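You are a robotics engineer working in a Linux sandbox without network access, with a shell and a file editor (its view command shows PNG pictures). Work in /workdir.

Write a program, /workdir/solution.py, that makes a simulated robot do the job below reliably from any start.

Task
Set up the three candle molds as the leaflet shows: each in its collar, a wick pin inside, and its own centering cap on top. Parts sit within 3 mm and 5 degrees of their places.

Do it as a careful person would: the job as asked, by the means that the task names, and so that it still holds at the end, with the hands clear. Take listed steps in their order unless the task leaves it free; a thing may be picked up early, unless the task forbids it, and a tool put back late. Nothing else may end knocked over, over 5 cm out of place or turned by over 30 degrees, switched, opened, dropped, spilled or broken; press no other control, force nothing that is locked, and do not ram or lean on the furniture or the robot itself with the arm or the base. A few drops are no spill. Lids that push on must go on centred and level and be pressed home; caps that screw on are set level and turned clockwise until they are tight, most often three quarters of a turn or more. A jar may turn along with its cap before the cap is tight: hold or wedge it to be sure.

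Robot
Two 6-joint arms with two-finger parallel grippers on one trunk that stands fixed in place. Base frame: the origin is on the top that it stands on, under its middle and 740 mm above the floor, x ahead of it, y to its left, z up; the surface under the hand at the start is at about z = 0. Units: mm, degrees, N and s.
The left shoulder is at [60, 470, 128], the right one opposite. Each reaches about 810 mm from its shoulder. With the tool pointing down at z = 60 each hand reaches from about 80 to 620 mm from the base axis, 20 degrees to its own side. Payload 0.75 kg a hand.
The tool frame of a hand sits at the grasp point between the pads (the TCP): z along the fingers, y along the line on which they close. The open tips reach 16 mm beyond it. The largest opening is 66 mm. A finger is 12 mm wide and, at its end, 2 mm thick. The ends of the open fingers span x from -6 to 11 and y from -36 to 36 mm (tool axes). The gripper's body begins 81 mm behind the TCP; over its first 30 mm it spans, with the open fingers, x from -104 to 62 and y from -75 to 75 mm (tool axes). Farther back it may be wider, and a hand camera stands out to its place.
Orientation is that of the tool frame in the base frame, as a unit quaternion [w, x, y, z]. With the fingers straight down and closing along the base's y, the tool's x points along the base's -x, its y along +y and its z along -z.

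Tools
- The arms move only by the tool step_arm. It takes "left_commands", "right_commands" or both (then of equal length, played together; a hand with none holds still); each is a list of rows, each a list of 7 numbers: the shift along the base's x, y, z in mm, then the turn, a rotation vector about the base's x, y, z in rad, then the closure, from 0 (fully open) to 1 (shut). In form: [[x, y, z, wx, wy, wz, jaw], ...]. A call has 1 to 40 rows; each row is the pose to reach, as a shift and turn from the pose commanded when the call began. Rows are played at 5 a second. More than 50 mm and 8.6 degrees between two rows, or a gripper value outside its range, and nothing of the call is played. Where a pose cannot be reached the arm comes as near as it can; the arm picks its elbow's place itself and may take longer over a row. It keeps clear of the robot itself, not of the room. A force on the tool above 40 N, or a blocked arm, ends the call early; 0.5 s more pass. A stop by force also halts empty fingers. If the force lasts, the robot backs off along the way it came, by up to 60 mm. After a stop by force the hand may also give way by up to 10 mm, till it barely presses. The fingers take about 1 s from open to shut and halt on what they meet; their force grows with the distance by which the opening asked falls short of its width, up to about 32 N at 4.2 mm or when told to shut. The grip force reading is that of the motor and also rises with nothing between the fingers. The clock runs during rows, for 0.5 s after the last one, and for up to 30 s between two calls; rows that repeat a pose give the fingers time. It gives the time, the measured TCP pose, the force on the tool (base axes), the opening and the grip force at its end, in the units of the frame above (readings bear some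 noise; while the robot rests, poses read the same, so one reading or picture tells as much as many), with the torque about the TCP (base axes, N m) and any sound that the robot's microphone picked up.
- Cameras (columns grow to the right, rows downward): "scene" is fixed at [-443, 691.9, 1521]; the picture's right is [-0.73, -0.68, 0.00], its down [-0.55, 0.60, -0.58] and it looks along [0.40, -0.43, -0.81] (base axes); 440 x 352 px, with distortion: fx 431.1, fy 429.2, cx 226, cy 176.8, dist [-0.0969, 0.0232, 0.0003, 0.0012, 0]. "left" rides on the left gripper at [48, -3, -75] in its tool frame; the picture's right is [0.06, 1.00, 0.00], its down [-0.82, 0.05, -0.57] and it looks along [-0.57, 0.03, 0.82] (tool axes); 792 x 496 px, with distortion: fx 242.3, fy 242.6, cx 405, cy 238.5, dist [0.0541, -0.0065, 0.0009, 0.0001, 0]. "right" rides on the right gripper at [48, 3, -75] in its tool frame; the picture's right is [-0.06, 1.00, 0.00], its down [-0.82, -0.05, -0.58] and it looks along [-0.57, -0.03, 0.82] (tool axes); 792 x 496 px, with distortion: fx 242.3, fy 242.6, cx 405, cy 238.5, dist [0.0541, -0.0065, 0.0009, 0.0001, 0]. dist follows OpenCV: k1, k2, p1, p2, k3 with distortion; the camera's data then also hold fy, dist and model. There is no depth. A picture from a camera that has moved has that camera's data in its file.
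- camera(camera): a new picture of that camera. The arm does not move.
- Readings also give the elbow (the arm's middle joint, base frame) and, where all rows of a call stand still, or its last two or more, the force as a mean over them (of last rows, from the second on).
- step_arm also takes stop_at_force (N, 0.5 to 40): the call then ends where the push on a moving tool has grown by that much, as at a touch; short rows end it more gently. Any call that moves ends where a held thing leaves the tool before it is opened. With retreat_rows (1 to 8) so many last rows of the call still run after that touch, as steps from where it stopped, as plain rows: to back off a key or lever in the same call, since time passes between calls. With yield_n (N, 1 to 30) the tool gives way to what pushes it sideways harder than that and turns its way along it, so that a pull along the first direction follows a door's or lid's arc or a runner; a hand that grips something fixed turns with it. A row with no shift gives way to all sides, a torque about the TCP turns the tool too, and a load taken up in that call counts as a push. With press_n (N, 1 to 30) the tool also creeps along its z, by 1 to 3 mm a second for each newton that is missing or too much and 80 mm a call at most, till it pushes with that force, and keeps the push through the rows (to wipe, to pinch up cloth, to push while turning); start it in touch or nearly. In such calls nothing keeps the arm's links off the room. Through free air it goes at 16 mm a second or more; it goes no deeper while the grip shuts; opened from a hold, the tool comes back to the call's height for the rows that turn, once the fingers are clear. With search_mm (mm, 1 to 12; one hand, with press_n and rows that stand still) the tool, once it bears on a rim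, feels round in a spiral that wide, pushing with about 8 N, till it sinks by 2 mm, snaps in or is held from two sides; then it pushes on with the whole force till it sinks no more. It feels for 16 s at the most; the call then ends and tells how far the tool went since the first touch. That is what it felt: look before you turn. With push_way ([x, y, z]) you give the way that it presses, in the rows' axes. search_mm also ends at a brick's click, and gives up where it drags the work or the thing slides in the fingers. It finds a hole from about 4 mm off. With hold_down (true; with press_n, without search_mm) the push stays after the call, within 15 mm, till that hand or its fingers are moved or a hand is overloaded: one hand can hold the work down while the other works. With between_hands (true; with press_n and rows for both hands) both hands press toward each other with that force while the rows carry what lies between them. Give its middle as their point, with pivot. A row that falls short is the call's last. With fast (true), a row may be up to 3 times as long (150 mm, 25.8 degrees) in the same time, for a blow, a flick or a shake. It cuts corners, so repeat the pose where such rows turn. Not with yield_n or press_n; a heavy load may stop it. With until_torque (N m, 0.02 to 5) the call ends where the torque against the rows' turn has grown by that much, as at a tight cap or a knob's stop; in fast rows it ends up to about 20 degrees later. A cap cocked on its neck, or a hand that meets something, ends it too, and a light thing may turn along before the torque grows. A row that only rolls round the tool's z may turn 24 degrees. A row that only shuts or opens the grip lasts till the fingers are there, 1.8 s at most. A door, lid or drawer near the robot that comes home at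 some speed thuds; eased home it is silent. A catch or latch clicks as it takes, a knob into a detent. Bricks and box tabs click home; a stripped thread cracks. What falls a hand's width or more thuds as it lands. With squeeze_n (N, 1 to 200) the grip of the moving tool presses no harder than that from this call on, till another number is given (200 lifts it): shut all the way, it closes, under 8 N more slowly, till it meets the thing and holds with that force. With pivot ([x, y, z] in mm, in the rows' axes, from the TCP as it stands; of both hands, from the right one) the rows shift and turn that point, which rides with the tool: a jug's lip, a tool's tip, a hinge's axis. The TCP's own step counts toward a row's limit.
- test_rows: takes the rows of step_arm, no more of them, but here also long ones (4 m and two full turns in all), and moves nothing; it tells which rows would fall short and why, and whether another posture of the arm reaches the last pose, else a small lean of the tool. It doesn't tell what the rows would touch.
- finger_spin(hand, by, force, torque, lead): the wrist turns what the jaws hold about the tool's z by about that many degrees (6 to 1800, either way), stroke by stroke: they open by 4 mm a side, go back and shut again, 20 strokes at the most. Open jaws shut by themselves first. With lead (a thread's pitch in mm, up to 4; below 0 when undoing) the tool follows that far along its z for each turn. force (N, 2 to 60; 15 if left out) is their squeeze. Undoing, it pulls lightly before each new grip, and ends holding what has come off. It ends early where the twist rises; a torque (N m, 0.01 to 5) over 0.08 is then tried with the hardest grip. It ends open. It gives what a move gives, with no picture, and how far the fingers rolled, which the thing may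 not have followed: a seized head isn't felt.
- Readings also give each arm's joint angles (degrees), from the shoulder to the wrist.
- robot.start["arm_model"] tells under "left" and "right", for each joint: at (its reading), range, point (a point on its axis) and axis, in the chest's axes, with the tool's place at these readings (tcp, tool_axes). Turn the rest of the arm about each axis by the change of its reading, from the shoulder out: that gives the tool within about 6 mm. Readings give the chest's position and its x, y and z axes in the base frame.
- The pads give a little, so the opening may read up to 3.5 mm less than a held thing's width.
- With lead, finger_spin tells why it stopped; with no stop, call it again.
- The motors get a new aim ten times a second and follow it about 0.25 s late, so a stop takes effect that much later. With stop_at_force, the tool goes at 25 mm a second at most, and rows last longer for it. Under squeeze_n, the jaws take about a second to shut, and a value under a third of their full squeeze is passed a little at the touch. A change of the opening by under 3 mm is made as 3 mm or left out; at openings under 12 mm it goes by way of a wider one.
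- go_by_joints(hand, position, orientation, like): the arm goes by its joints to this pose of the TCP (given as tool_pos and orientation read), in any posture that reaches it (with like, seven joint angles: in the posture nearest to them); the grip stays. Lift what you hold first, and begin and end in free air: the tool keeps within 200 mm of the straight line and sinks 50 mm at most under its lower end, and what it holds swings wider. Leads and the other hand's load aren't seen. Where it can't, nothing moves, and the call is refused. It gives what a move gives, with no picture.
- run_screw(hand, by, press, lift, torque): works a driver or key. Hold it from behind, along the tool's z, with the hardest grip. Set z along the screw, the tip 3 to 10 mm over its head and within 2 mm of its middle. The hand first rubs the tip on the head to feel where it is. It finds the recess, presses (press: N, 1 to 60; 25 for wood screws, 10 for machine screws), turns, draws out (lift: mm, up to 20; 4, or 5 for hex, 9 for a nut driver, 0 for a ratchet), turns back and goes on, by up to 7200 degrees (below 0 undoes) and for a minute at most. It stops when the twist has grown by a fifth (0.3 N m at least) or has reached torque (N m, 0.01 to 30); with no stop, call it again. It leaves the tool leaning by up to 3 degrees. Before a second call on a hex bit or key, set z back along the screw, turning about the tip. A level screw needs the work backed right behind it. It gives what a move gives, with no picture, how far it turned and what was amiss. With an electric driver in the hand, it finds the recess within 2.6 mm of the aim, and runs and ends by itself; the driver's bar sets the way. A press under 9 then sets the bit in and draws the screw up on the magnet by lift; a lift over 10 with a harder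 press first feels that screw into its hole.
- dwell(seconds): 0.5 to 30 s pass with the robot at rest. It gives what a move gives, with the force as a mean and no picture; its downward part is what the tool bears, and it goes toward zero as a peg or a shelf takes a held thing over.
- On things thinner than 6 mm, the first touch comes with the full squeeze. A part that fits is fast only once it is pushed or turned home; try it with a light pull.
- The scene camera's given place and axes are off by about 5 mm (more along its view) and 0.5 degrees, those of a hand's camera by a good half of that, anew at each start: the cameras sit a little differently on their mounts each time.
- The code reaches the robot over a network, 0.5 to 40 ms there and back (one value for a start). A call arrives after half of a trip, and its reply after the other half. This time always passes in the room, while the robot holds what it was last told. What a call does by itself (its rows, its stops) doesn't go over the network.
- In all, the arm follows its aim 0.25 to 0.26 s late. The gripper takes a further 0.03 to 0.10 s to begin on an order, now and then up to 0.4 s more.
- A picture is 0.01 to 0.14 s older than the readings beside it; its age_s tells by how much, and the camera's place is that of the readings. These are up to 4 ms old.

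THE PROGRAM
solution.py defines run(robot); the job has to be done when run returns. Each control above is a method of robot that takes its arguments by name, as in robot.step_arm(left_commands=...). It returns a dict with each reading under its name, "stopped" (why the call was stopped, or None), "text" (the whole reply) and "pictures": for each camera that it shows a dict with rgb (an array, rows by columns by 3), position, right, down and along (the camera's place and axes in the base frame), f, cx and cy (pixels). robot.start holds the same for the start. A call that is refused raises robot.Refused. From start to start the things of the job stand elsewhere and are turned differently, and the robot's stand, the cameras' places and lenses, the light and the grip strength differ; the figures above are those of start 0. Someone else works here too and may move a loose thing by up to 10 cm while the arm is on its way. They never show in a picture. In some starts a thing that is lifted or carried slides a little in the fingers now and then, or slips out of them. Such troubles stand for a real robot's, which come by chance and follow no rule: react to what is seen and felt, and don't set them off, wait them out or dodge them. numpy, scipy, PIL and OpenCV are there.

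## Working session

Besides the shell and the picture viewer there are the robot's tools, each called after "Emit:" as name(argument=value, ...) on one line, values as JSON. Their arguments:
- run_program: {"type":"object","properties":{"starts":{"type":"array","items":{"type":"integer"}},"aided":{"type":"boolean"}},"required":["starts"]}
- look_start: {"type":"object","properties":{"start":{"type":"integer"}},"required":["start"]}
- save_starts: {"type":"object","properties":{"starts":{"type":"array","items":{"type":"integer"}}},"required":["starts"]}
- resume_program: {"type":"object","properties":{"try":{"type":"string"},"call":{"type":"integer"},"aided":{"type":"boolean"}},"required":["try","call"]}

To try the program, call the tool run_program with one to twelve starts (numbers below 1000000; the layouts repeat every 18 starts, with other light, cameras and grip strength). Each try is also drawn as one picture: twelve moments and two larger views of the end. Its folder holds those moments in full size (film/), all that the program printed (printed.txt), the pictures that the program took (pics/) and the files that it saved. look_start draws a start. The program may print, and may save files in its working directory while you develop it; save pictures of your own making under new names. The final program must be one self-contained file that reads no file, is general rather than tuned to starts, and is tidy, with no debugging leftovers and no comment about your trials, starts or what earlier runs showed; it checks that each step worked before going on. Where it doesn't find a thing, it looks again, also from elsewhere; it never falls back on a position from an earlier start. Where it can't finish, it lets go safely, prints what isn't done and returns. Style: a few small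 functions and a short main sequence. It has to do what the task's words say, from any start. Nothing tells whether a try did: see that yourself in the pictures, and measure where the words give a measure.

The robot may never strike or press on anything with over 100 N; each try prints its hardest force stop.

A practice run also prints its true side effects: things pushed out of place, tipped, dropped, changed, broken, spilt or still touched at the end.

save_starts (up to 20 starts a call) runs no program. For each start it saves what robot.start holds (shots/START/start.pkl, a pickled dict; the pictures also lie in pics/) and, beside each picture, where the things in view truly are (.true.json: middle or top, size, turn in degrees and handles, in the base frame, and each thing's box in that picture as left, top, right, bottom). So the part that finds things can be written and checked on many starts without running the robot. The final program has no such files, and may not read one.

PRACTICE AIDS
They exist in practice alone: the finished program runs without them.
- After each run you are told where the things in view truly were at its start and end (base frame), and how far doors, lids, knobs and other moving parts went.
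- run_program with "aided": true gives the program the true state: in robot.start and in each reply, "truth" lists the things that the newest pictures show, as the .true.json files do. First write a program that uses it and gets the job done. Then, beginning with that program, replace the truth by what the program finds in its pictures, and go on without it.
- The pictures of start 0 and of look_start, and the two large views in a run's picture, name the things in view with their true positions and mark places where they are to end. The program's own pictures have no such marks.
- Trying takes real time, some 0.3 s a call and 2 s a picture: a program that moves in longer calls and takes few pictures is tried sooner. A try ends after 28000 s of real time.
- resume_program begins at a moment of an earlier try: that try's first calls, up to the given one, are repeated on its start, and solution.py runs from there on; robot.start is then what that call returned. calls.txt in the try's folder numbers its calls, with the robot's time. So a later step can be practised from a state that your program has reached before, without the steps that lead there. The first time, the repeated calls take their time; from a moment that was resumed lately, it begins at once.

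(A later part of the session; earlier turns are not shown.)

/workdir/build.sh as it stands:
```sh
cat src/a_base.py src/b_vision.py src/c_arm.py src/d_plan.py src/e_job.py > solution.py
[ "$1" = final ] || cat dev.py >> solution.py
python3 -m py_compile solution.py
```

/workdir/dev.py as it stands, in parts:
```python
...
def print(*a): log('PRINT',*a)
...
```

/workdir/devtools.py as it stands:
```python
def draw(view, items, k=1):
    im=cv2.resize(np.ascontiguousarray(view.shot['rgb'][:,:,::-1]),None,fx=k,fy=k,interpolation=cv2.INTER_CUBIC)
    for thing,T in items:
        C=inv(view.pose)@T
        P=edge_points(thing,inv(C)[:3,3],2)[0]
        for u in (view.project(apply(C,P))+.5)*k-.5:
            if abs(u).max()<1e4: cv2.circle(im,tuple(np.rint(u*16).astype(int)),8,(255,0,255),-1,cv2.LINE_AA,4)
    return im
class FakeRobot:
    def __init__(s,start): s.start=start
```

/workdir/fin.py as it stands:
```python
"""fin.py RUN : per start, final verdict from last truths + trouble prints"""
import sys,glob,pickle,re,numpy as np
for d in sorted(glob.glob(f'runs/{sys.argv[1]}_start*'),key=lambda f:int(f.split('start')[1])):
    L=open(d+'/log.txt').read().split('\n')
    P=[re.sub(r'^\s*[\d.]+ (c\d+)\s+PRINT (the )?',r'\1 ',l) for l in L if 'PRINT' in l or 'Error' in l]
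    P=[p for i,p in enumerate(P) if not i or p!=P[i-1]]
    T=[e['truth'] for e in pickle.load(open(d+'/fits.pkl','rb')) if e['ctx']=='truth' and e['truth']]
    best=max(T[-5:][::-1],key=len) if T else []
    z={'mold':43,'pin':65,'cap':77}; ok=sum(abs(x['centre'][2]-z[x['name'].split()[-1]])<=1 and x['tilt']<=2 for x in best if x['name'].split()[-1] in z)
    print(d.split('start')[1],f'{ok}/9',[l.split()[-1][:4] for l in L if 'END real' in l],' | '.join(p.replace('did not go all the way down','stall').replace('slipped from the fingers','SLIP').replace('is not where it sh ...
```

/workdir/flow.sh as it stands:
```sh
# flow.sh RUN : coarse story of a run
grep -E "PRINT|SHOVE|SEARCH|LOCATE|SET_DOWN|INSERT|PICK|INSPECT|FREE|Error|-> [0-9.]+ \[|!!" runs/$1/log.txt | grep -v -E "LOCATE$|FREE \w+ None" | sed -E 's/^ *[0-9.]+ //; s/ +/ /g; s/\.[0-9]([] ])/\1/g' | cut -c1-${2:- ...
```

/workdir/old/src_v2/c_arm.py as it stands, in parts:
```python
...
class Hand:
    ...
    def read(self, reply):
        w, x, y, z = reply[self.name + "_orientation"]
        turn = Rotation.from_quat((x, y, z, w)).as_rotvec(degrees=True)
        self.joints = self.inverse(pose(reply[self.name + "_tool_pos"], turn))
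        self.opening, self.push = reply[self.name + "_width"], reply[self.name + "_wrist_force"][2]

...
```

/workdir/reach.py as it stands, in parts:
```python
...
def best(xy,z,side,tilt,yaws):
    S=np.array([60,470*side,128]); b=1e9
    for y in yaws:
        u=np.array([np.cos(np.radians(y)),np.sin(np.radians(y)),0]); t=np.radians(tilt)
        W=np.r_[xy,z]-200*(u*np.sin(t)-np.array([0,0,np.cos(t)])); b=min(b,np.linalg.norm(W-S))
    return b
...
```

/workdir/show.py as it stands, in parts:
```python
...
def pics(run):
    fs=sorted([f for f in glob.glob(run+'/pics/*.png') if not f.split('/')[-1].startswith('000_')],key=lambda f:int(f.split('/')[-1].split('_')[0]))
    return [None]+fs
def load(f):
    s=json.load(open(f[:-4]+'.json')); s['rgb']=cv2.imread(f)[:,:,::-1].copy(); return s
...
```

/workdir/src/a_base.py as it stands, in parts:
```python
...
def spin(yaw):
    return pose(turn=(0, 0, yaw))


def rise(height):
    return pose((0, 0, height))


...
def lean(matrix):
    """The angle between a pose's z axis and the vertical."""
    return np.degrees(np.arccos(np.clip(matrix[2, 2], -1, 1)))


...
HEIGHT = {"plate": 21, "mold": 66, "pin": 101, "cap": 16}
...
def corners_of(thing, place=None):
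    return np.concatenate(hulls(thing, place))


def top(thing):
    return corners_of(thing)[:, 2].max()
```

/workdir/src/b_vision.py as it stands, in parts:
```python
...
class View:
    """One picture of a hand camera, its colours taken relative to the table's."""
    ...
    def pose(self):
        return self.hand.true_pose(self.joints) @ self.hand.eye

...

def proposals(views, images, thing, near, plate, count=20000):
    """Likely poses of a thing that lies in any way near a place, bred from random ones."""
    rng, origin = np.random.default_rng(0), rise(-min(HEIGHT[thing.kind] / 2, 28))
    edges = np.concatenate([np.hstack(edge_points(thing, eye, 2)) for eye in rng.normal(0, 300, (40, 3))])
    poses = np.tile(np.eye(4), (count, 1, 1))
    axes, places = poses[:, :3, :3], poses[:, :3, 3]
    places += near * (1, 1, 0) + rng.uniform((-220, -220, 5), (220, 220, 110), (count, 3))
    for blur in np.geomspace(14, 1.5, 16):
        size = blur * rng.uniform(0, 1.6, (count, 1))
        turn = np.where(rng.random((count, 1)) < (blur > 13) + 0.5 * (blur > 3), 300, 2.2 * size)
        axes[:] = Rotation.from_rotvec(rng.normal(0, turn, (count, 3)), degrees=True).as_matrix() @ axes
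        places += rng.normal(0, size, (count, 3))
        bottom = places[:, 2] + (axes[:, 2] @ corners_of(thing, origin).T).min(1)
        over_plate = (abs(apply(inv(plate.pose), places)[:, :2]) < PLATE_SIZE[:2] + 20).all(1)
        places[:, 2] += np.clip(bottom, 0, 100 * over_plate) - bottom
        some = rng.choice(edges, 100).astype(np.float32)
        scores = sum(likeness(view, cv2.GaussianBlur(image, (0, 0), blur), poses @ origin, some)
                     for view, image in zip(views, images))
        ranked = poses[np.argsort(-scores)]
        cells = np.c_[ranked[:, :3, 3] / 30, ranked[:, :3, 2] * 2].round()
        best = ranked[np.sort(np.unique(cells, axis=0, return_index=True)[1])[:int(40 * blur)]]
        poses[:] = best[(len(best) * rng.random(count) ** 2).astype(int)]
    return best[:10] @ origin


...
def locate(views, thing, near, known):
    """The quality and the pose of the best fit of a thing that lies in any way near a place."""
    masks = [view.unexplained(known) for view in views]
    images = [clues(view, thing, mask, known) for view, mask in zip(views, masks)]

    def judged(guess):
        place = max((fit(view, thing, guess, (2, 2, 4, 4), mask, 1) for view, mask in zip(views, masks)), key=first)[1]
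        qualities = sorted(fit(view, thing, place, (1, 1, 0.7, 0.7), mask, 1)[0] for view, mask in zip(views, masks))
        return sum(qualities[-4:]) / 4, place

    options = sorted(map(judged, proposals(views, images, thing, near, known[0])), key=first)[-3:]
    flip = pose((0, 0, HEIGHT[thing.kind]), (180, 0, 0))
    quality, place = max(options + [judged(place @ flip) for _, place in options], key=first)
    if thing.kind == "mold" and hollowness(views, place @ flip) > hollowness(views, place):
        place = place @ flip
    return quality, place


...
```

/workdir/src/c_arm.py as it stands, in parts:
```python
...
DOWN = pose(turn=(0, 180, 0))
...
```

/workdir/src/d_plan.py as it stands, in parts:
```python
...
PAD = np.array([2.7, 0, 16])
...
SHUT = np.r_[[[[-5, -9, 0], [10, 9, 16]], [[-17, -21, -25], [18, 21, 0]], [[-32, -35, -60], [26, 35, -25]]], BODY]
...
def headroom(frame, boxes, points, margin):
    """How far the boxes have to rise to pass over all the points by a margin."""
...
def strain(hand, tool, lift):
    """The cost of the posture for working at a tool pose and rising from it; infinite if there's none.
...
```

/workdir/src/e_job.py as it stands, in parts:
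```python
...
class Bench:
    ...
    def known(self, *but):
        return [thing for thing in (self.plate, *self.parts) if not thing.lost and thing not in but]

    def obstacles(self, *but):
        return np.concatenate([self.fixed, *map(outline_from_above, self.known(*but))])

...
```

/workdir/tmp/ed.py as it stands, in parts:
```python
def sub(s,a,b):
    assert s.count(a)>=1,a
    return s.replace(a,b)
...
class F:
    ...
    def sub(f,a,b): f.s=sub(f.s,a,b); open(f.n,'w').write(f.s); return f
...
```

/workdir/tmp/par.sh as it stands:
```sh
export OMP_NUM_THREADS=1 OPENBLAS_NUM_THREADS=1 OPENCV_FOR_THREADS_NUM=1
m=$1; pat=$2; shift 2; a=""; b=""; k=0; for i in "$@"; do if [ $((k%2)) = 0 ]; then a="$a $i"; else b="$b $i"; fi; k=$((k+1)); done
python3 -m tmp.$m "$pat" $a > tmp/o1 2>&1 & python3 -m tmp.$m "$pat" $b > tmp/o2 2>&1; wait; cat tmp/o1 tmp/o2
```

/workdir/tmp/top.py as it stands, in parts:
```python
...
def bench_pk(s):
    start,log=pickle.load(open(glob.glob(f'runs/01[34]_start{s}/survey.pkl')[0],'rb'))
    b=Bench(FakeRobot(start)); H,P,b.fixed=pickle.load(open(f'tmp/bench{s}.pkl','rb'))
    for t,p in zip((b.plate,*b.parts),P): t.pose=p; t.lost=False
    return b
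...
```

View /workdir/tmp/m30.png

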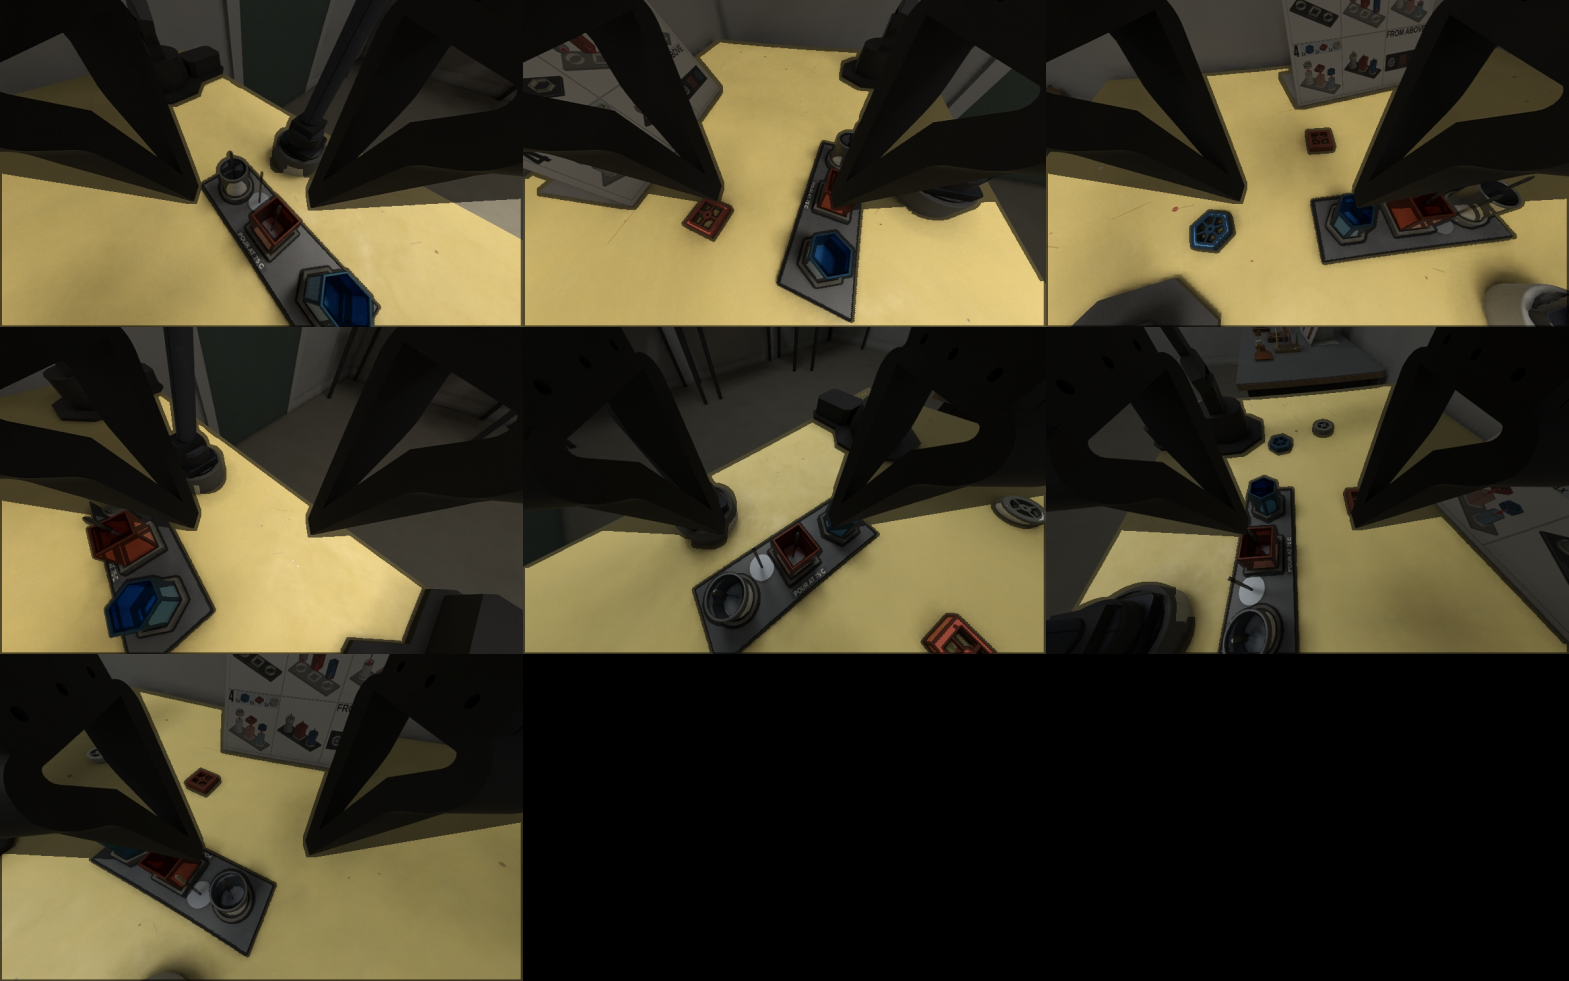

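```bash
cd /workdir; python3 - <<'E'
exec(open('tmp/ed.py').read())
b=F('b')
b.sub('''def proposals(views, images, thing, near, plate, count=20000):
    """Likely poses of a thing that lies in any way near a place, bred from random ones."""
    rng, origin = np.random.default_rng(0), rise(-min(HEIGHT[thing.kind] / 2, 28))
''','''def proposals(views, images, thing, near, plate, tumbled):
    """Likely poses of a thing near a place, upright or tumbled in any way, bred from random ones."""
    rng, origin = np.random.default_rng(0), rise(-min(HEIGHT[thing.kind] / 2, 28))
    count, kept = (20000, 10) if tumbled else (6000, 3)
''')
b.sub('''        axes[:] = Rotation.from_rotvec(rng.normal(0, turn, (count, 3)), degrees=True).as_matrix() @ axes
''','''        turn = rng.normal(0, turn, (count, 3)) * (tumbled, tumbled, 1)
        axes[:] = Rotation.from_rotvec(turn, degrees=True).as_matrix() @ axes
''')
b.sub("return best[:10] @ origin","return best[:kept] @ origin")
b.sub('''    options = sorted(map(judged, proposals(views, images, thing, near, known[0])), key=first)[-3:]
''','''    guesses = np.concatenate([proposals(views, images, thing, near, known[0], tumbled) for tumbled in (True, False)])
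    options = sorted(map(judged, guesses), key=first)[-3:]
''')
E
cat tmp/ed.py; sh build.sh; time sh tmp/par.sh fnd 'runs/029_start*' 27 28 29 30 31 32 33 34 35
```

```text
def sub(s,a,b):
    assert s.count(a)>=1,a
    return s.replace(a,b)
def between(s,a,b,new):
    i=s.index(a); j=s.index(b,i) if b else len(s)
    return s[:i]+new+s[j:]
class F:
    def __init__(f,n): f.n=n if '.' in n else 'src/'+dict(a='a_base',b='b_vision',c='c_arm',d='d_plan',e='e_job')[n]+'.py'; f.s=open(f.n).read()
    def sub(f,a,b): f.s=sub(f.s,a,b); open(f.n,'w').write(f.s); return f
    def between(f,a,b,new): f.s=between(f.s,a,b,new); open(f.n,'w').write(f.s); return f
27 ok0.35 | 
29 13 pin BAD 0.16 [408. 157.   9.] 100 true ([138.0, 21.0, 61.0], 0, 292)
31 ok0.45 | 33 ok0.48 | 35 ok0.35 | 
28 ok0.55 | 30 ok0.79 | 32 ok0.31 | 34 ok0.54 | 
real	1m12.298s
user	2m3.221s
sys	0m9.386s
```

```bash
cd /workdir; time sh tmp/par.sh fnd 'runs/029_start*' $(seq 0 26) $(seq 36 60)
```

```text
0 ok0.48 | 2 ok0.57 | 4 ok0.41 | 6 ok0.50 | 8 ok0.66 | 10 ok0.68 | 12 ok0.78 | 14 ok0.70 | 16 ok0.63 | 18 ok0.64 | 20 ok0.47 | 22 ok0.57 | 24 ok0.63 | 26 ok0.71 | 37 ok0.53 | 39 ok0.55 | 
41 14 pin BAD 0.25 [ 223. -133.   13.] 98 true ([449.0, -144.0, 11.0], 101, 269)
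43 ok0.41 | 45 ok0.58 | 47 ok0.56 | 49 ok0.63 | 51 ok0.49 | 53 ok0.63 | 55 ok0.66 | 57 ok0.58 | 59 ok0.79 | 
1 ok0.50 | 3 ok0.39 | 5 ok0.41 | 7 ok0.76 | 9 ok0.63 | 11 ok0.65 | 13 ok0.63 | 15 ok0.66 | 17 ok0.73 | 19 ok0.57 | 21 ok0.49 | 23 ok0.76 | 25 ok0.53 | 36 ok0.42 | 38 ok0.49 | 40 ok0.48 | 42 ok0.25 | 44 ok0.73 | 46 ok0.70 | 48 ok0.59 | 50 ok0.50 | 52 ok0.59 | 54 ok0.59 | 56 ok0.61 | 58 ok0.62 | 60 ok0.65 | 
real	7m35.899s
user	14m6.719s
sys	0m53.134s
```

```bash
cd /workdir; sh build.sh; cat tmp/exp_drop4.py >> solution.py
```

```text
(no output)
```

Emit:
run_program(starts=[107,111,113], aided=true)

```text
start 107: the program ran to its end; ended at 834 s after 449 calls; force stops 0; side effects: none; picture: runs/030_start107/film.png
truly, at the start (base frame, mm): pouring plate middle [248.0, -99.0, 11.0], turned -86.0 degrees; round mold middle [292.0, -333.0, 33.0], turned -65.0 degrees; wick pin middle [402.0, -166.0, 51.0], turned 47.0 degrees; round centering cap middle [147.0, 153.0, 8.0], turned -95.0 degrees; square mold middle [400.0, -408.0, 33.0], turned 92.0 degrees; wick pin middle [319.0, 192.0, 51.0], turned 76.0 degrees; square centering cap middle [240.0, 184.0, 8.0], turned -28.0 degrees; hexagon mold middle [431.0, -81.0, 33.0], turned 170.0 degrees; wick pin middle [119.0, -192.0, 51.0], turned 175.0 degrees; hexagon centering cap middle [116.0, 279.0, 8.0], turned -140.0 degrees; leaflet middle [627.0, -123.0, 133.0], turned -82.0 degrees
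truly, at the end (base frame, mm): pouring plate middle [248.0, -99.0, 11.0], turned -86.0 degrees; round mold middle [240.0, 1.0, 43.0], turned 3.0 degrees; wick pin middle [255.0, -199.0, 65.0], turned 152.0 degrees; round centering cap middle [240.0, 1.0, 77.0], turned 34.0 degrees; square mold middle [248.0, -99.0, 43.0], turned 94.0 degrees; wick pin middle [240.0, 1.0, 65.0], turned 95.0 degrees; square centering cap middle [249.0, -99.0, 77.0], turned -86.0 degrees; hexagon mold middle [255.0, -198.0, 43.0], turned 154.0 degrees; hexagon centering cap middle [255.0, -198.0, 77.0], turned -146.0 degrees

start 111: the program ran to its end; ended at 241 s after 111 calls; force stops 0; side effects: none; picture: runs/030_start111/film.png
truly, at the start (base frame, mm): pouring plate middle [304.0, 71.0, 11.0], turned 84.0 degrees; round mold middle [295.0, -428.0, 33.0], turned 129.0 degrees; wick pin middle [140.0, 208.0, 51.0], turned 88.0 degrees; round centering cap middle [466.0, 268.0, 8.0], turned 67.0 degrees; square mold middle [441.0, -41.0, 33.0], turned 126.0 degrees; wick pin middle [433.0, 63.0, 51.0], turned -43.0 degrees; square centering cap middle [239.0, 487.0, 8.0], turned 99.0 degrees; hexagon mold middle [234.0, -341.0, 33.0], turned 58.0 degrees; wick pin middle [175.0, 24.0, 51.0], turned -6.0 degrees; hexagon centering cap middle [110.0, 311.0, 8.0], turned -20.0 degrees; leaflet middle [628.0, -112.0, 133.0], turned -93.0 degrees
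truly, at the end (base frame, mm): pouring plate middle [304.0, 71.0, 11.0], turned 84.0 degrees; round mold middle [293.0, -28.0, 43.0], turned 144.0 degrees; wick pin middle [140.0, 208.0, 51.0], turned 88.0 degrees; round centering cap middle [466.0, 268.0, 8.0], turned 67.0 degrees; square mold middle [396.0, 33.0, 25.0], turned -156.0 degrees; wick pin middle [433.0, 63.0, 51.0], turned -43.0 degrees; square centering cap middle [239.0, 487.0, 8.0], turned 99.0 degrees; hexagon mold middle [234.0, -341.0, 33.0], turned 58.0 degrees; wick pin middle [175.0, 24.0, 51.0], turned -6.0 degrees; hexagon centering cap middle [110.0, 311.0, 8.0], turned -20.0 degrees

start 113: the program ran to its end; ended at 508 s after 262 calls; force stops 0; side effects: none; picture: runs/030_start113/film.png
truly, at the start (base frame, mm): pouring plate middle [160.0, 70.0, 11.0], turned 84.0 degrees; round mold middle [305.0, -146.0, 33.0], turned -47.0 degrees; wick pin middle [322.0, 53.0, 51.0], turned 153.0 degrees; round centering cap middle [358.0, 442.0, 8.0], turned 146.0 degrees; wick pin middle [410.0, 261.0, 51.0], turned -142.0 degrees; square centering cap middle [368.0, 151.0, 8.0], turned -9.0 degrees; hexagon mold middle [306.0, -341.0, 33.0], turned 13.0 degrees; wick pin middle [435.0, -35.0, 51.0], turned 41.0 degrees; hexagon centering cap middle [215.0, 384.0, 8.0], turned -171.0 degrees; leaflet middle [629.0, -34.0, 133.0], turned -85.0 degrees
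truly, at the end (base frame, mm): pouring plate middle [160.0, 70.0, 11.0], turned 84.0 degrees; round mold middle [149.0, -30.0, 43.0], turned -110.0 degrees; wick pin middle [149.0, -29.0, 65.0], turned 86.0 degrees; round centering cap middle [358.0, 442.0, 8.0], turned 146.0 degrees; square mold middle [159.0, 69.0, 43.0], turned 84.0 degrees; wick pin middle [174.0, 106.0, 16.0], turned -74.0 degrees; square centering cap middle [368.0, 151.0, 8.0], turned -9.0 degrees; hexagon mold middle [171.0, 169.0, 43.0], turned -37.0 degrees; hexagon centering cap middle [215.0, 384.0, 8.0], turned -171.0 degrees
```

```bash
cd /workdir; python3 fin.py 030; for s in 107 111 113; do echo == $s; sh flow.sh 030_start$s | tail -22; done
```

```text
107 9/9 ['778.'] c53 round mold SLIP | c218 pin SLIP | c396 hexagon cap SLIP | c449 DONE
111 1/9 ['227.'] c85 square mold SLIP | c110 no hand can move the square mold | c111 Not in place: square mold, hexagon mold, pin, pin, pin, round cap
113 5/9 ['451.'] c53 round mold SLIP | c181 pin SLIP | c260 no hand can move the pin | c262 Not in place: pin, round cap, square cap, hexagon cap
== 107
c233 -> 0.77 [ 348 -100. 0] 0.21 (16s)
c245 -> 0.77 [348 -97. -1] 0.63 (18s)
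c245 PICK right pin [ 124 -190 0]
c254 INSERT right pin square
c274 PICK right pin [348 -97. -1]
c284 INSERT right pin hexagon
c302 PICK left round cap [150 156 -0]
c312 INSERT left round cap round
c329 PICK left square cap [241 187 0]
c340 INSERT left square cap square
c362 PICK left hexagon cap [117 281 -0. ]
c371 SET_DOWN left hexagon cap [120. 120. 0.]
c383 PICK right hexagon cap [120 118 -1]
c395 INSERT right hexagon cap hexagon
c396 PRINT the hexagon cap slipped from the fingers
c396 PRINT the hexagon cap slipped from the fingers
c398 SEARCH hexagon cap [256. -89 138]
c411 -> 0.63 [242 -41. 85] 0.33 (18s)
c411 PICK right hexagon cap [242 -41. 85]
c420 INSERT right hexagon cap hexagon
c436 INSPECT
c449 PRINT All three molds are set up.
== 111
c42 PICK right round mold [ 298 -425 -0. ]
c52 INSERT right round mold round
c74 PICK right square mold [443. -36 -0. ]
c84 INSERT right square mold square
c85 PRINT the square mold slipped from the fingers
c85 PRINT the square mold slipped from the fingers
c87 SEARCH square mold [316 67 43]
c110 -> 0.55 [368 22. 21] 87.70 (31s)
c110 SHOVE square mold [368 22. 21]
c110 PRINT no hand can move the square mold
c111 PRINT Not in place: square mold, hexagon mold, pin, pin, pin, round cap, square cap, hexagon cap
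== 113
c68 PICK right round mold [268. -94 -0]
c77 INSERT right round mold round
c96 PICK right square mold [ 205 -321 -0]
c105 INSERT right square mold square
c127 PICK right hexagon mold [ 312 -338 0]
c136 SET_DOWN right hexagon mold [260. -20. 0.]
c147 PICK left hexagon mold [259 -18 0]
c157 INSERT left hexagon mold hexagon
c171 PICK left pin [415 263 -0. ]
c180 INSERT left pin round
c181 !! heard: thud
c181 PRINT the pin slipped from the fingers
c181 PRINT the pin slipped from the fingers
c183 SEARCH pin [280 44 122]
c196 -> 0.47 [225 89 18] 95.82 (18s)
c196 PICK left pin [328 55 0. ]
c206 INSERT left pin round
c230 PICK right pin [442 -29 0]
c242 INSERT right pin square
c260 SHOVE pin [225 89 18]
c260 PRINT no hand can move the pin
c262 PRINT Not in place: pin, round cap, square cap, hexagon cap
```

```bash
cd /workdir; grep -n "\[pic" runs/030_start111/log.txt | tail -8 | cut -c1-150;  grep -n "\[pic" runs/030_start113/log.txt | tail -14 | cut -c1-150; python3 show.py 030_start111 31 33 030_start113 53 55 -r
```

```text
96: 174.6 c95    [pic 29 left ] square mold [396.0, 33.0, 25.0] t87 y-156.0
97: 178.0 c97    [pic 30 left ] square mold [396.0, 33.0, 25.0] t87 y-156.0
98: 190.6 c100   [pic 31 right ] square mold [396.0, 33.0, 25.0] t87 y-156.0
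99: 194.0 c102   [pic 32 right ] square mold [396.0, 33.0, 25.0] t87 y-156.0
100: 197.4 c104   [pic 33 right ] square mold [396.0, 33.0, 25.0] t87 y-156.0
101: 199.6 c106   [pic 34 right ] square mold [396.0, 33.0, 25.0] t87 y-156.0
102: 203.0 c108   [pic 35 right ] square mold [396.0, 33.0, 25.0] t87 y-156.0
103: 206.4 c110   [pic 36 right ] square mold [396.0, 33.0, 25.0] t87 y-156.0
240: 334.9 c190   [pic 53 left ] wick pin [174.0, 106.0, 16.0] t95 y-74.0
241: 337.4 c192   [pic 54 left ] wick pin [174.0, 106.0, 16.0] t95 y-74.0
242: 340.6 c194   [pic 55 left ] wick pin [174.0, 106.0, 16.0] t95 y-74.0
243: 343.9 c196   [pic 56 left ] wick pin [174.0, 106.0, 16.0] t95 y-74.0
272: 377.5 c198   [pic 57 left ] wick pin [174.0, 106.0, 16.0] t95 y-74.0
274: 378.7 c200   [pic 58 left ] wick pin [174.0, 106.0, 16.0] t95 y-74.0
278: 385.4 c206   [pic 59 left ] wick pin [174.0, 106.0, 16.0] t95 y-74.0
284: 391.5 c208     [pic 60 left ] wick pin [174.0, 106.0, 16.0] t95 y-74.0
312: 422.4 c230   [pic 61 left ] wick pin [174.0, 106.0, 16.0] t95 y-74.0
324: 449.1 c233   [pic 62 right ] wick pin [174.0, 106.0, 16.0] t95 y-74.0
326: 450.4 c235   [pic 63 right ] wick pin [174.0, 106.0, 16.0] t95 y-74.0
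330: 457.7 c242   [pic 64 right ] wick pin [174.0, 106.0, 16.0] t95 y-74.0
336: 465.6 c244     [pic 65 right ] wick pin [174.0, 106.0, 16.0] t95 y-74.0
359: 483.9 c260   [pic 66 right ] wick pin [174.0, 106.0, 16.0] t95 y-74.0
```

View /workdir/tmp/a.png

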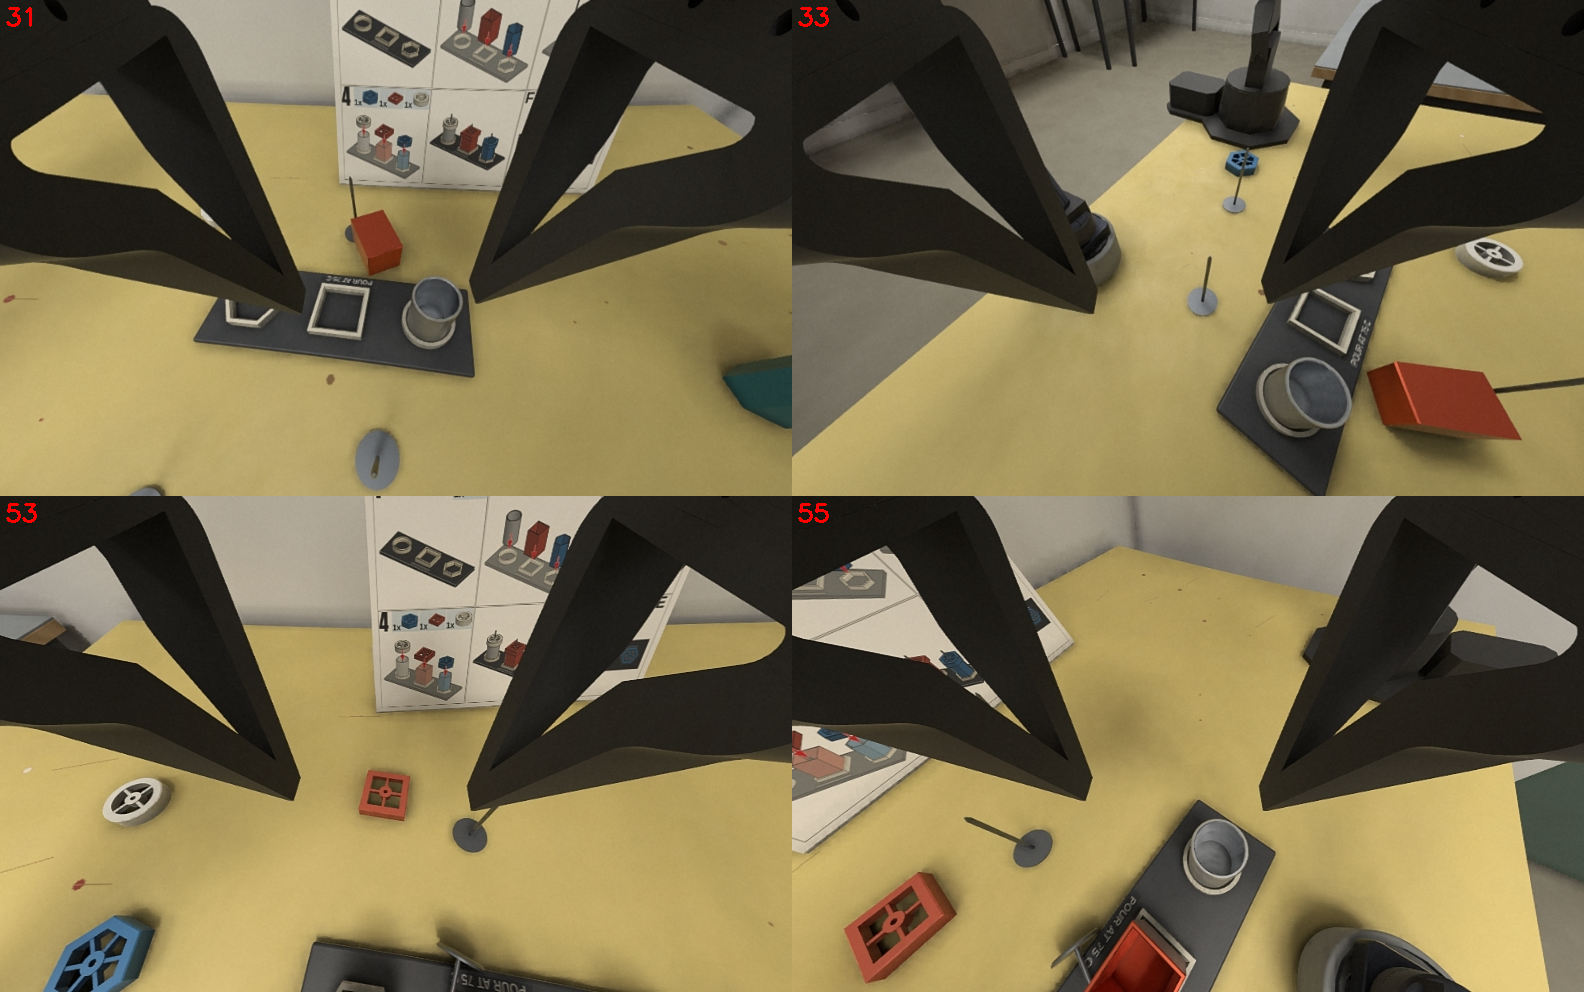

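```bash
cd /workdir; cat tmp/top.py; cat tmp/off.py; ls runs/030_start111
```

```text
from tmp.off import *
def bench_pk(s):
    start,log=pickle.load(open(glob.glob(f'runs/01[34]_start{s}/survey.pkl')[0],'rb'))
    b=Bench(FakeRobot(start)); H,P,b.fixed=pickle.load(open(f'tmp/bench{s}.pkl','rb'))
    for t,p in zip((b.plate,*b.parts),P): t.pose=p; t.lost=False
    return b
if __name__=='__main__':
  for s in map(int,sys.argv[2:]):
    rng=np.random.default_rng(s); out=[]; t0=time.time()
    for idx in (0,1,2,3,6,7,8):
        b=bench_pk(s); p=b.parts[idx]
        for q in b.parts[:3*(idx//3)]:
            sh=list(SIDES)[b.parts.index(q)%3]; q.pose=b.seat(q.kind,sh); q.seat=sh
        L={'mold':90,'pin':100.8,'cap':180}[p.kind]; pts=b.obstacles(p)
        while True:
            R=spin(rng.uniform(0,360))@pose(turn=(0,L,0))@spin(30*(p.shape=='hexagon'))
            R=rise(-corners_of(p,R)[:,2].min())@R
            place=pose(b.plate.pose[:3,3]*(1,1,0)+np.r_[rng.uniform(-230,230,2),0])@R; c=corners_of(p,place)
            if norm(pts[:,None,:2]-c[:,:2],axis=2).min()>12 and place[0,3]>0 and norm(pts[:,:2]-c.mean(0)[:2],axis=1).min()>42: break
        p.pose=place; cost,_,h,st,rest=plan(b,p,list(SIDES)[idx%3])
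        out.append(f"{p.shape[0]}{p.kind[0]}:{cost:.0f}/{lean(st@DOWN):.0f}>{None if rest is None else round(lean(rest))}"+('' if cost<np.inf else f'@{place[0,3]:.0f},{place[1,3]:.0f}'))
    print(s,*out,f'{time.time()-t0:.0f}s',flush=True)
"""offline check of survey + planning on saved survey data"""
import sys,pickle,glob,time
sys.path.insert(0,'.')
exec(''.join(open(f'src/{n}.py').read() for n in('a_base','b_vision','c_arm','d_plan','e_job')))
from devtools import FakeRobot
np.set_printoptions(suppress=True,precision=1,linewidth=200)
def bench_of(s):
    start,log=pickle.load(open(glob.glob(f'runs/01[34]_start{s}/survey.pkl')[0],'rb'))
    b=Bench(FakeRobot(start)); V=[]; T={}
    for name,tag,shot,opening,tr in log:
        h=b.hands[name=='right']; h.note(camera_pose(shot)@inv(h.mount)); h.opening=opening; V.append(View(h,shot))
        if len(V) in(1,9): calibrate_camera(V[-1])
        for t in tr: T[(t['name'],tuple(np.round(t['centre'])))]=t
    calibrate_arms(b,V); p=scenery(V); sh=np.array([h.shoulder[:2] for h in b.hands])
    b.fixed=np.r_[b.fixed,p[norm(p[:,None,:2]-sh,axis=2).min(1)>260]]
    find_parts(b,V)
    return b,V,list(T.values())
if __name__=='__main__':
  for s in map(int,sys.argv[2:]):
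    t0=time.time(); b,V,T=bench_of(s); t1=time.time(); out=[]
    err=[min(norm(p.pose[:2,3]-t['centre'][:2]) for t in T if t['name'].endswith(p.kind) and (p.kind=='pin' or p.shape in t['name'])) if not p.lost else -1 for p in b.parts]
    pickle.dump(([(h.offsets,h.eye) for h in b.hands],[t.pose for t in (b.plate,*b.parts)],b.fixed),open(f'tmp/bench{s}.pkl','wb'))
    for kind in SEAT_Z:
        for shape in SIDES:
            for k in range(3):
                parts=[p for p in b.parts if p.kind==kind and not p.seat and (kind=='pin' or p.shape==shape)]
                cost,part,hand,style,spot=min((plan(b,p,shape) for p in parts),key=first)
                out.append(f'{cost:.0f}'+('' if spot is None else '@'))
                if spot is None: part.pose=b.seat(kind,shape); part.seat=shape; break
                part.pose=spot
    print(s,f'{t1-t0:.0f}s {time.time()-t1:.0f}s maxerr {max(err):.0f} min {min(err):.0f}',*out)
calls.txt
drops.pkl
film
film.png
fits.pkl
log.txt
pics
printed.txt
solution.py
```

```bash
cd /workdir; cat > tmp/shv.py <<'E'
from tmp.top import *
def case(run,k=-1):
    s=int(run.split('start')[1]); b=bench_pk(18+s%18); d=pickle.load(open(f'runs/{run}/drops.pkl','rb'))[k]
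    free=list(b.parts)
    for p in free: p.lost=True
    for kind,shape,P,seat in d['known']:
        t=b.plate if kind=='plate' else next(p for p in free if p.kind==kind and p.shape==shape and p.lost)
        t.pose,t.seat,t.lost=P,seat,False
    p=next(p for p in b.parts if p.lost)
    import show
    V=[View(show.FH(x),show.load(show.pics('runs/'+run)[x['n']])) for x in d['shots']]
    q,p.pose=locate(V,p,d['last'][:3,3],b.known()); p.lost=False
    pickle.dump([(t.pose,t.seat) for t in (b.plate,*b.parts)]+[b.parts.index(p)],open(f'tmp/shv_{run}.pkl','wb'))
def loadcase(run):
    s=int(run.split('start')[1]); b=bench_pk(18+s%18); D=pickle.load(open(f'tmp/shv_{run}.pkl','rb'))
    for t,(P,seat) in zip((b.plate,*b.parts),D): t.pose,t.seat=P,seat
    return b,b.parts[D[-1]]
if __name__=='__main__':
    for run in sys.argv[2:]:
        case(run); b,p=loadcase(run); print(run,p,p.pose[:3,3],lean(p.pose),top(p),corners_of(p).mean(0))
E
sh tmp/par.sh shv x 030_start111 030_start113 029_start107
```

```text
030_start111 square mold [368.8  21.9  21. ] 87.57720550507135 46.72624246987939 [398.9  35.4  22.3]
029_start107 hexagon cap [237.9 -49.2  43. ] 134.9818621031391 63.79302681810087 [238.5 -43.6  37.3]
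030_start113 pin [225.3  89.5  18.6] 95.64322974290113 37.56272767173092 [201.8  99.8  16.1]
```

```bash
cd /workdir; cat > tmp/shv2.py <<'E'
from tmp.shv import *
for run in sys.argv[1:]:
    b,part=loadcase(run); print(run)
    corners, points = corners_of(part), b.obstacles(part); middle=corners.mean(0)
    for angle in range(0,360,30):
        way=spin(angle)[:3,0]; behind = middle + (((corners - middle) @ way).min() - 22) * way; o=[]
        for yaw in range(0,360,90):
            line = [pose(behind + step * way, (0, 0, angle + yaw)) @ DOWN @ pose(-PAD) for step in range(0, 100, 15)]
            lifts=[max(0,headroom(tool, SHUT, points, 3)) for tool in line]; lift=max(lifts)
            o.append(f"{lifts[0]:3.0f}/{max(lifts[:4]):3.0f}/{lift:3.0f} "+' '.join(f'{max(strain(h, rise(lift) @ tool, 60) for tool in line):4.0f}' for h in b.hands))
        print(f'{angle:3}',' | '.join(o))
E
python3 -m tmp.shv2 030_start111 030_start113 029_start107
```

```text
030_start111
  0   3/  3/ 38  inf  inf |   3/  3/ 38  inf  inf |   3/  3/ 38  inf  inf |   3/  3/  3  inf  inf
 30   0/  0/ 63  inf  inf |   0/  3/ 63  inf  inf |   0/  1/ 63  inf  inf |   0/  3/ 63  inf  inf
 60   0/  0/ 63  inf  inf |  17/ 17/ 63  inf  inf |  17/ 17/ 49  inf  inf |   0/  3/ 63  inf  inf
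 90   0/  0/ 38  inf  inf |   0/  3/  3  inf  inf |   0/  0/ 38  inf  inf |   0/  3/ 38  inf  inf
120   0/  3/  3  inf  inf |   0/  1/  1  inf  inf |   0/  3/  3  inf  inf |   0/  0/  0  inf  inf
150   0/  3/  3  inf  inf |   0/  1/  1  inf  inf |   0/  3/  3  inf  inf |   0/  0/  0  inf  inf
180  38/ 38/ 38  inf  inf |   3/  3/  3  inf  inf |  38/ 38/ 38  inf  inf |  38/ 38/ 38  inf  inf
210  79/ 79/ 79  inf  inf |  79/ 79/ 79  inf  inf |  79/ 79/ 79  inf  inf |  79/ 79/ 79  inf  inf
240  63/ 63/ 63  inf  inf |  63/ 63/ 63  inf  inf |  63/ 63/ 63  inf  inf |  63/ 63/ 63  inf  inf
270  38/ 38/ 38  inf  inf |  38/ 38/ 38  inf  inf |  38/ 38/ 38  inf  inf |   3/  3/  3  inf  inf
300   3/  3/  3  inf  inf |   0/  0/  0  inf  inf |   0/  3/  3  inf  inf |   0/  1/  1  inf  inf
330   3/  3/  3  inf  inf |   0/  0/  0  inf  inf |   3/  3/  3  inf  inf |   3/  3/  3  inf  inf
030_start113
  0  21/ 62/ 62    1  inf |  21/ 62/ 62  inf  inf |   0/ 62/ 62    1  inf |  21/ 62/ 62    0  inf
 30  62/ 62/ 62    1  inf |  62/ 62/ 62  inf  inf |  62/ 62/ 62    1  inf |  62/ 62/ 62    0  inf
 60  62/ 62/ 62    2  inf |  62/ 62/ 62    2  inf |  62/ 62/ 62    0  inf |  62/ 62/ 62    0  inf
 90  46/ 62/ 62  inf  inf |  46/ 46/ 46    1  inf |  46/ 62/ 62    0  inf |  46/ 46/ 46    1  inf
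120  21/ 46/ 46  inf  inf |  21/ 46/ 46    1  inf |  21/ 46/ 46    0  inf |   0/ 46/ 46    1  inf
150   0/ 46/ 46    2  inf |   0/ 46/ 46    0  inf |   0/ 46/ 46    0  inf |   0/ 46/ 46    2  inf
180   0/ 46/ 62    1  inf |   0/ 46/ 62    0  inf |   0/ 21/ 62    1  inf |   0/ 46/ 62  inf  inf
210   0/ 21/ 62    1  inf |   0/ 46/ 62    0  inf |   0/ 21/ 62    1  inf |   0/ 46/ 62  inf  inf
240  21/ 46/ 62    0  inf |   0/ 62/ 62    0  inf |  21/ 46/ 62    2  inf |  21/ 62/ 62    2  inf
270  62/ 62/ 62    0  inf |  62/ 62/ 62    0  inf |  62/ 62/ 62  inf  inf |  62/ 62/ 62    1  inf
300  62/ 62/ 62    0  inf |  62/ 62/ 62    1  inf |  62/ 62/ 62  inf  inf |  62/ 62/ 62    1  inf
330  21/ 46/ 46    0  inf |  21/ 21/ 46    2  inf |  21/ 21/ 46    2  inf |   0/ 46/ 46    0  inf
029_start107
  0   9/ 34/ 34  inf    1 |   9/ 34/ 34  inf    0 |   0/ 34/ 34  inf    1 |   0/ 10/ 34  inf  inf
 30  10/ 37/ 50  inf    0 |  10/ 35/ 35  inf    0 |  10/ 35/ 50  inf    2 |  19/ 35/ 35  inf    2
 60  51/ 51/ 62  inf    0 |  51/ 51/ 62  inf    1 |  51/ 51/ 62  inf  inf |  51/ 51/ 62  inf    1
 90  62/ 62/ 78  inf    1 |  62/ 62/ 78  inf    2 |  62/ 62/ 78  inf    3 |  62/ 62/ 78  inf    1
120  62/ 62/ 62  inf    0 |  62/ 62/ 62  inf    2 |  62/ 62/ 62  inf    2 |  62/ 62/ 62  inf    0
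150  50/ 50/ 50  inf    1 |  50/ 50/ 50  inf  inf |  50/ 50/ 50  inf    1 |  50/ 50/ 50  inf    0
180  34/ 34/ 34  inf    1 |  34/ 34/ 34  inf  inf |   9/ 34/ 34  inf    1 |   9/ 34/ 34  inf    0
210  37/ 50/ 50  inf    2 |  34/ 35/ 35  inf    2 |  37/ 50/ 50  inf    0 |  34/ 34/ 35  inf    0
240  62/ 62/ 62  inf  inf |  62/ 62/ 62  inf    2 |  62/ 62/ 62  inf    1 |  62/ 62/ 62  inf    1
270  78/ 78/ 78  inf    3 |  78/ 78/ 78  inf    1 |  78/ 78/ 78  inf    1 |  78/ 78/ 78  inf    2
300  50/ 50/ 62  inf    2 |  50/ 50/ 62  inf    0 |  50/ 50/ 62  inf    0 |  50/ 50/ 62  inf    2
330  34/ 35/ 50  inf    1 |  34/ 34/ 50  inf    0 |   9/ 35/ 50  inf    1 |   9/ 34/ 50  inf  inf
```

```bash
cd /workdir; for d in runs/019_* runs/02[0-1]_* runs/02[4-8]_*; do grep -q exp_drop $d/solution.py 2>/dev/null; if grep -q "forced" $d/solution.py; then f=F; else f=-; fi; awk -v d=$d -v f=$f '/PRINT.*slipped/ && !s {s=1; msg=$0; next} s==1 && /\[pic/ {sub(/^.*\] /,"",msg); l=$0; sub(/^.*(left|right) \] /,"",l); gsub(/ +/," ",msg); print substr(d,6),f,substr(msg,1,50),"=>",substr(l,1,70); s=0}' $d/log.txt; done | cut -c1-170
```

```text
025_start77 F  815.3 c390 PRINT the pin slipped from the fingers => 
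025_start82 F  119.1 c57 PRINT the round mold slipped from the f => round mold [144.0, -3.0, 45.0] t5 y127.0
027_start85 -  261.8 c145 PRINT the hexagon mold slipped from th => hexagon mold [344.0, -226.0, 23.0] t90 y-102.0
027_start86 -  336.1 c214 PRINT the pin slipped from the fingers => 
027_start91 -  115.6 c53 PRINT the round mold slipped from the f => 
027_start91 -  501.6 c303 PRINT the round cap slipped from the f => 
027_start92 -  235.8 c132 PRINT the hexagon mold slipped from th => hexagon mold [235.0, -167.0, 25.0] t86 y90.0awk: fatal: cannot open file `runs/026_start82/log.txt' for reading: No such file or directory
```

```bash
cd /workdir; for d in runs/019_* runs/020_* runs/021_* runs/024_* runs/025_* runs/027_* runs/028_*; do [ -f $d/log.txt ] && grep -H -m3 -E "left the tool|slipped" $d/log.txt | grep -v TROUBLE | head -2 | sed -E 's/runs.//; s/.log.txt: +[0-9.]+//; s/ +/ /g' | cut -c1-90 | head -1; done; python3 fin.py 028 | cut -c1-200; python3 fin.py 027 | cut -c1-200
```

```text
020_start45 c179 !! stopped in row 6 (right hand): the held thing left the tool; the comma
025_start77 c390 !! stopped in row 11 (left hand): the held thing left the tool; the comma
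025_start82 c57 !! stopped in row 4 (right hand): the held thing left the tool; the comman
027_start85 c145 !! stopped in row 8 (right hand): the held thing left the tool; the comma
027_start86 c214 !! stopped in row 7 (left hand): the held thing left the tool; the comman
027_start91 c53 !! stopped in row 14 (right hand): the held thing left the tool; the comma
027_start92 c132 !! stopped in row 10 (right hand): the held thing left the tool; the comm
95 9/9 ['582.'] c335 DONE
96 9/9 ['758.'] c64 round mold stall | c258 square cap GONE | c371 DONE
97 9/9 ['598.'] c323 DONE
98 9/9 ['634.'] c359 DONE
99 9/9 ['652.'] c174 pin did not go in | c287 square cap does not sit right | c342 DONE
100 9/9 ['642.'] c47 round mold GONE | c375 DONE
101 9/9 ['663.'] c372 DONE
102 9/9 ['590.'] c319 DONE
103 9/9 ['606.'] c344 DONE
104 9/9 ['682.'] c45 round mold GONE | c335 DONE
105 9/9 ['620.'] c335 DONE
106 9/9 ['755.'] c67 round mold stall | c126 hexagon mold GONE | c402 DONE
83 9/9 ['641.'] c261 round cap stall | c370 DONE
84 9/9 ['541.'] c323 DONE
85 9/9 ['803.'] c47 round mold GONE | c88 round mold stall | c145 hexagon mold SLIP | c246 pin did not go in | c258 pin did not go in | c267 pin did not go in | c472 DONE
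86 9/9 ['651.'] c94 square mold stall | c214 pin SLIP | c382 DONE
87 9/9 ['688.'] c65 round mold GONE | c137 square mold stall | c215 pin does not sit right | c391 DONE
88 9/9 ['738.'] c71 square mold GONE | c205 pin did not go in | c336 round cap stall | c419 DONE
89 9/9 ['828.'] c45 round mold GONE | c259 round cap stall | c293 square cap stall | c311 plate GONE | c311 square cap can't be set down as it is held | c459 DONE
90 9/9 ['675.'] c101 hexagon mold GONE | c288 round cap stall | c298 round cap stall | c384 DONE
91 9/9 ['735.'] c53 round mold SLIP | c90 round mold stall | c101 round mold stall | c303 round cap SLIP | c427 DONE
92 9/9 ['869.'] c132 hexagon mold SLIP | c195 hexagon mold stall | c206 hexagon mold stall | c334 round cap stall | c342 round cap stall | c350 round cap stall | c359 round cap stall | c405 round cap 
93 9/9 ['568.'] c339 DONE
94 9/9 ['546.'] c325 DONE
```

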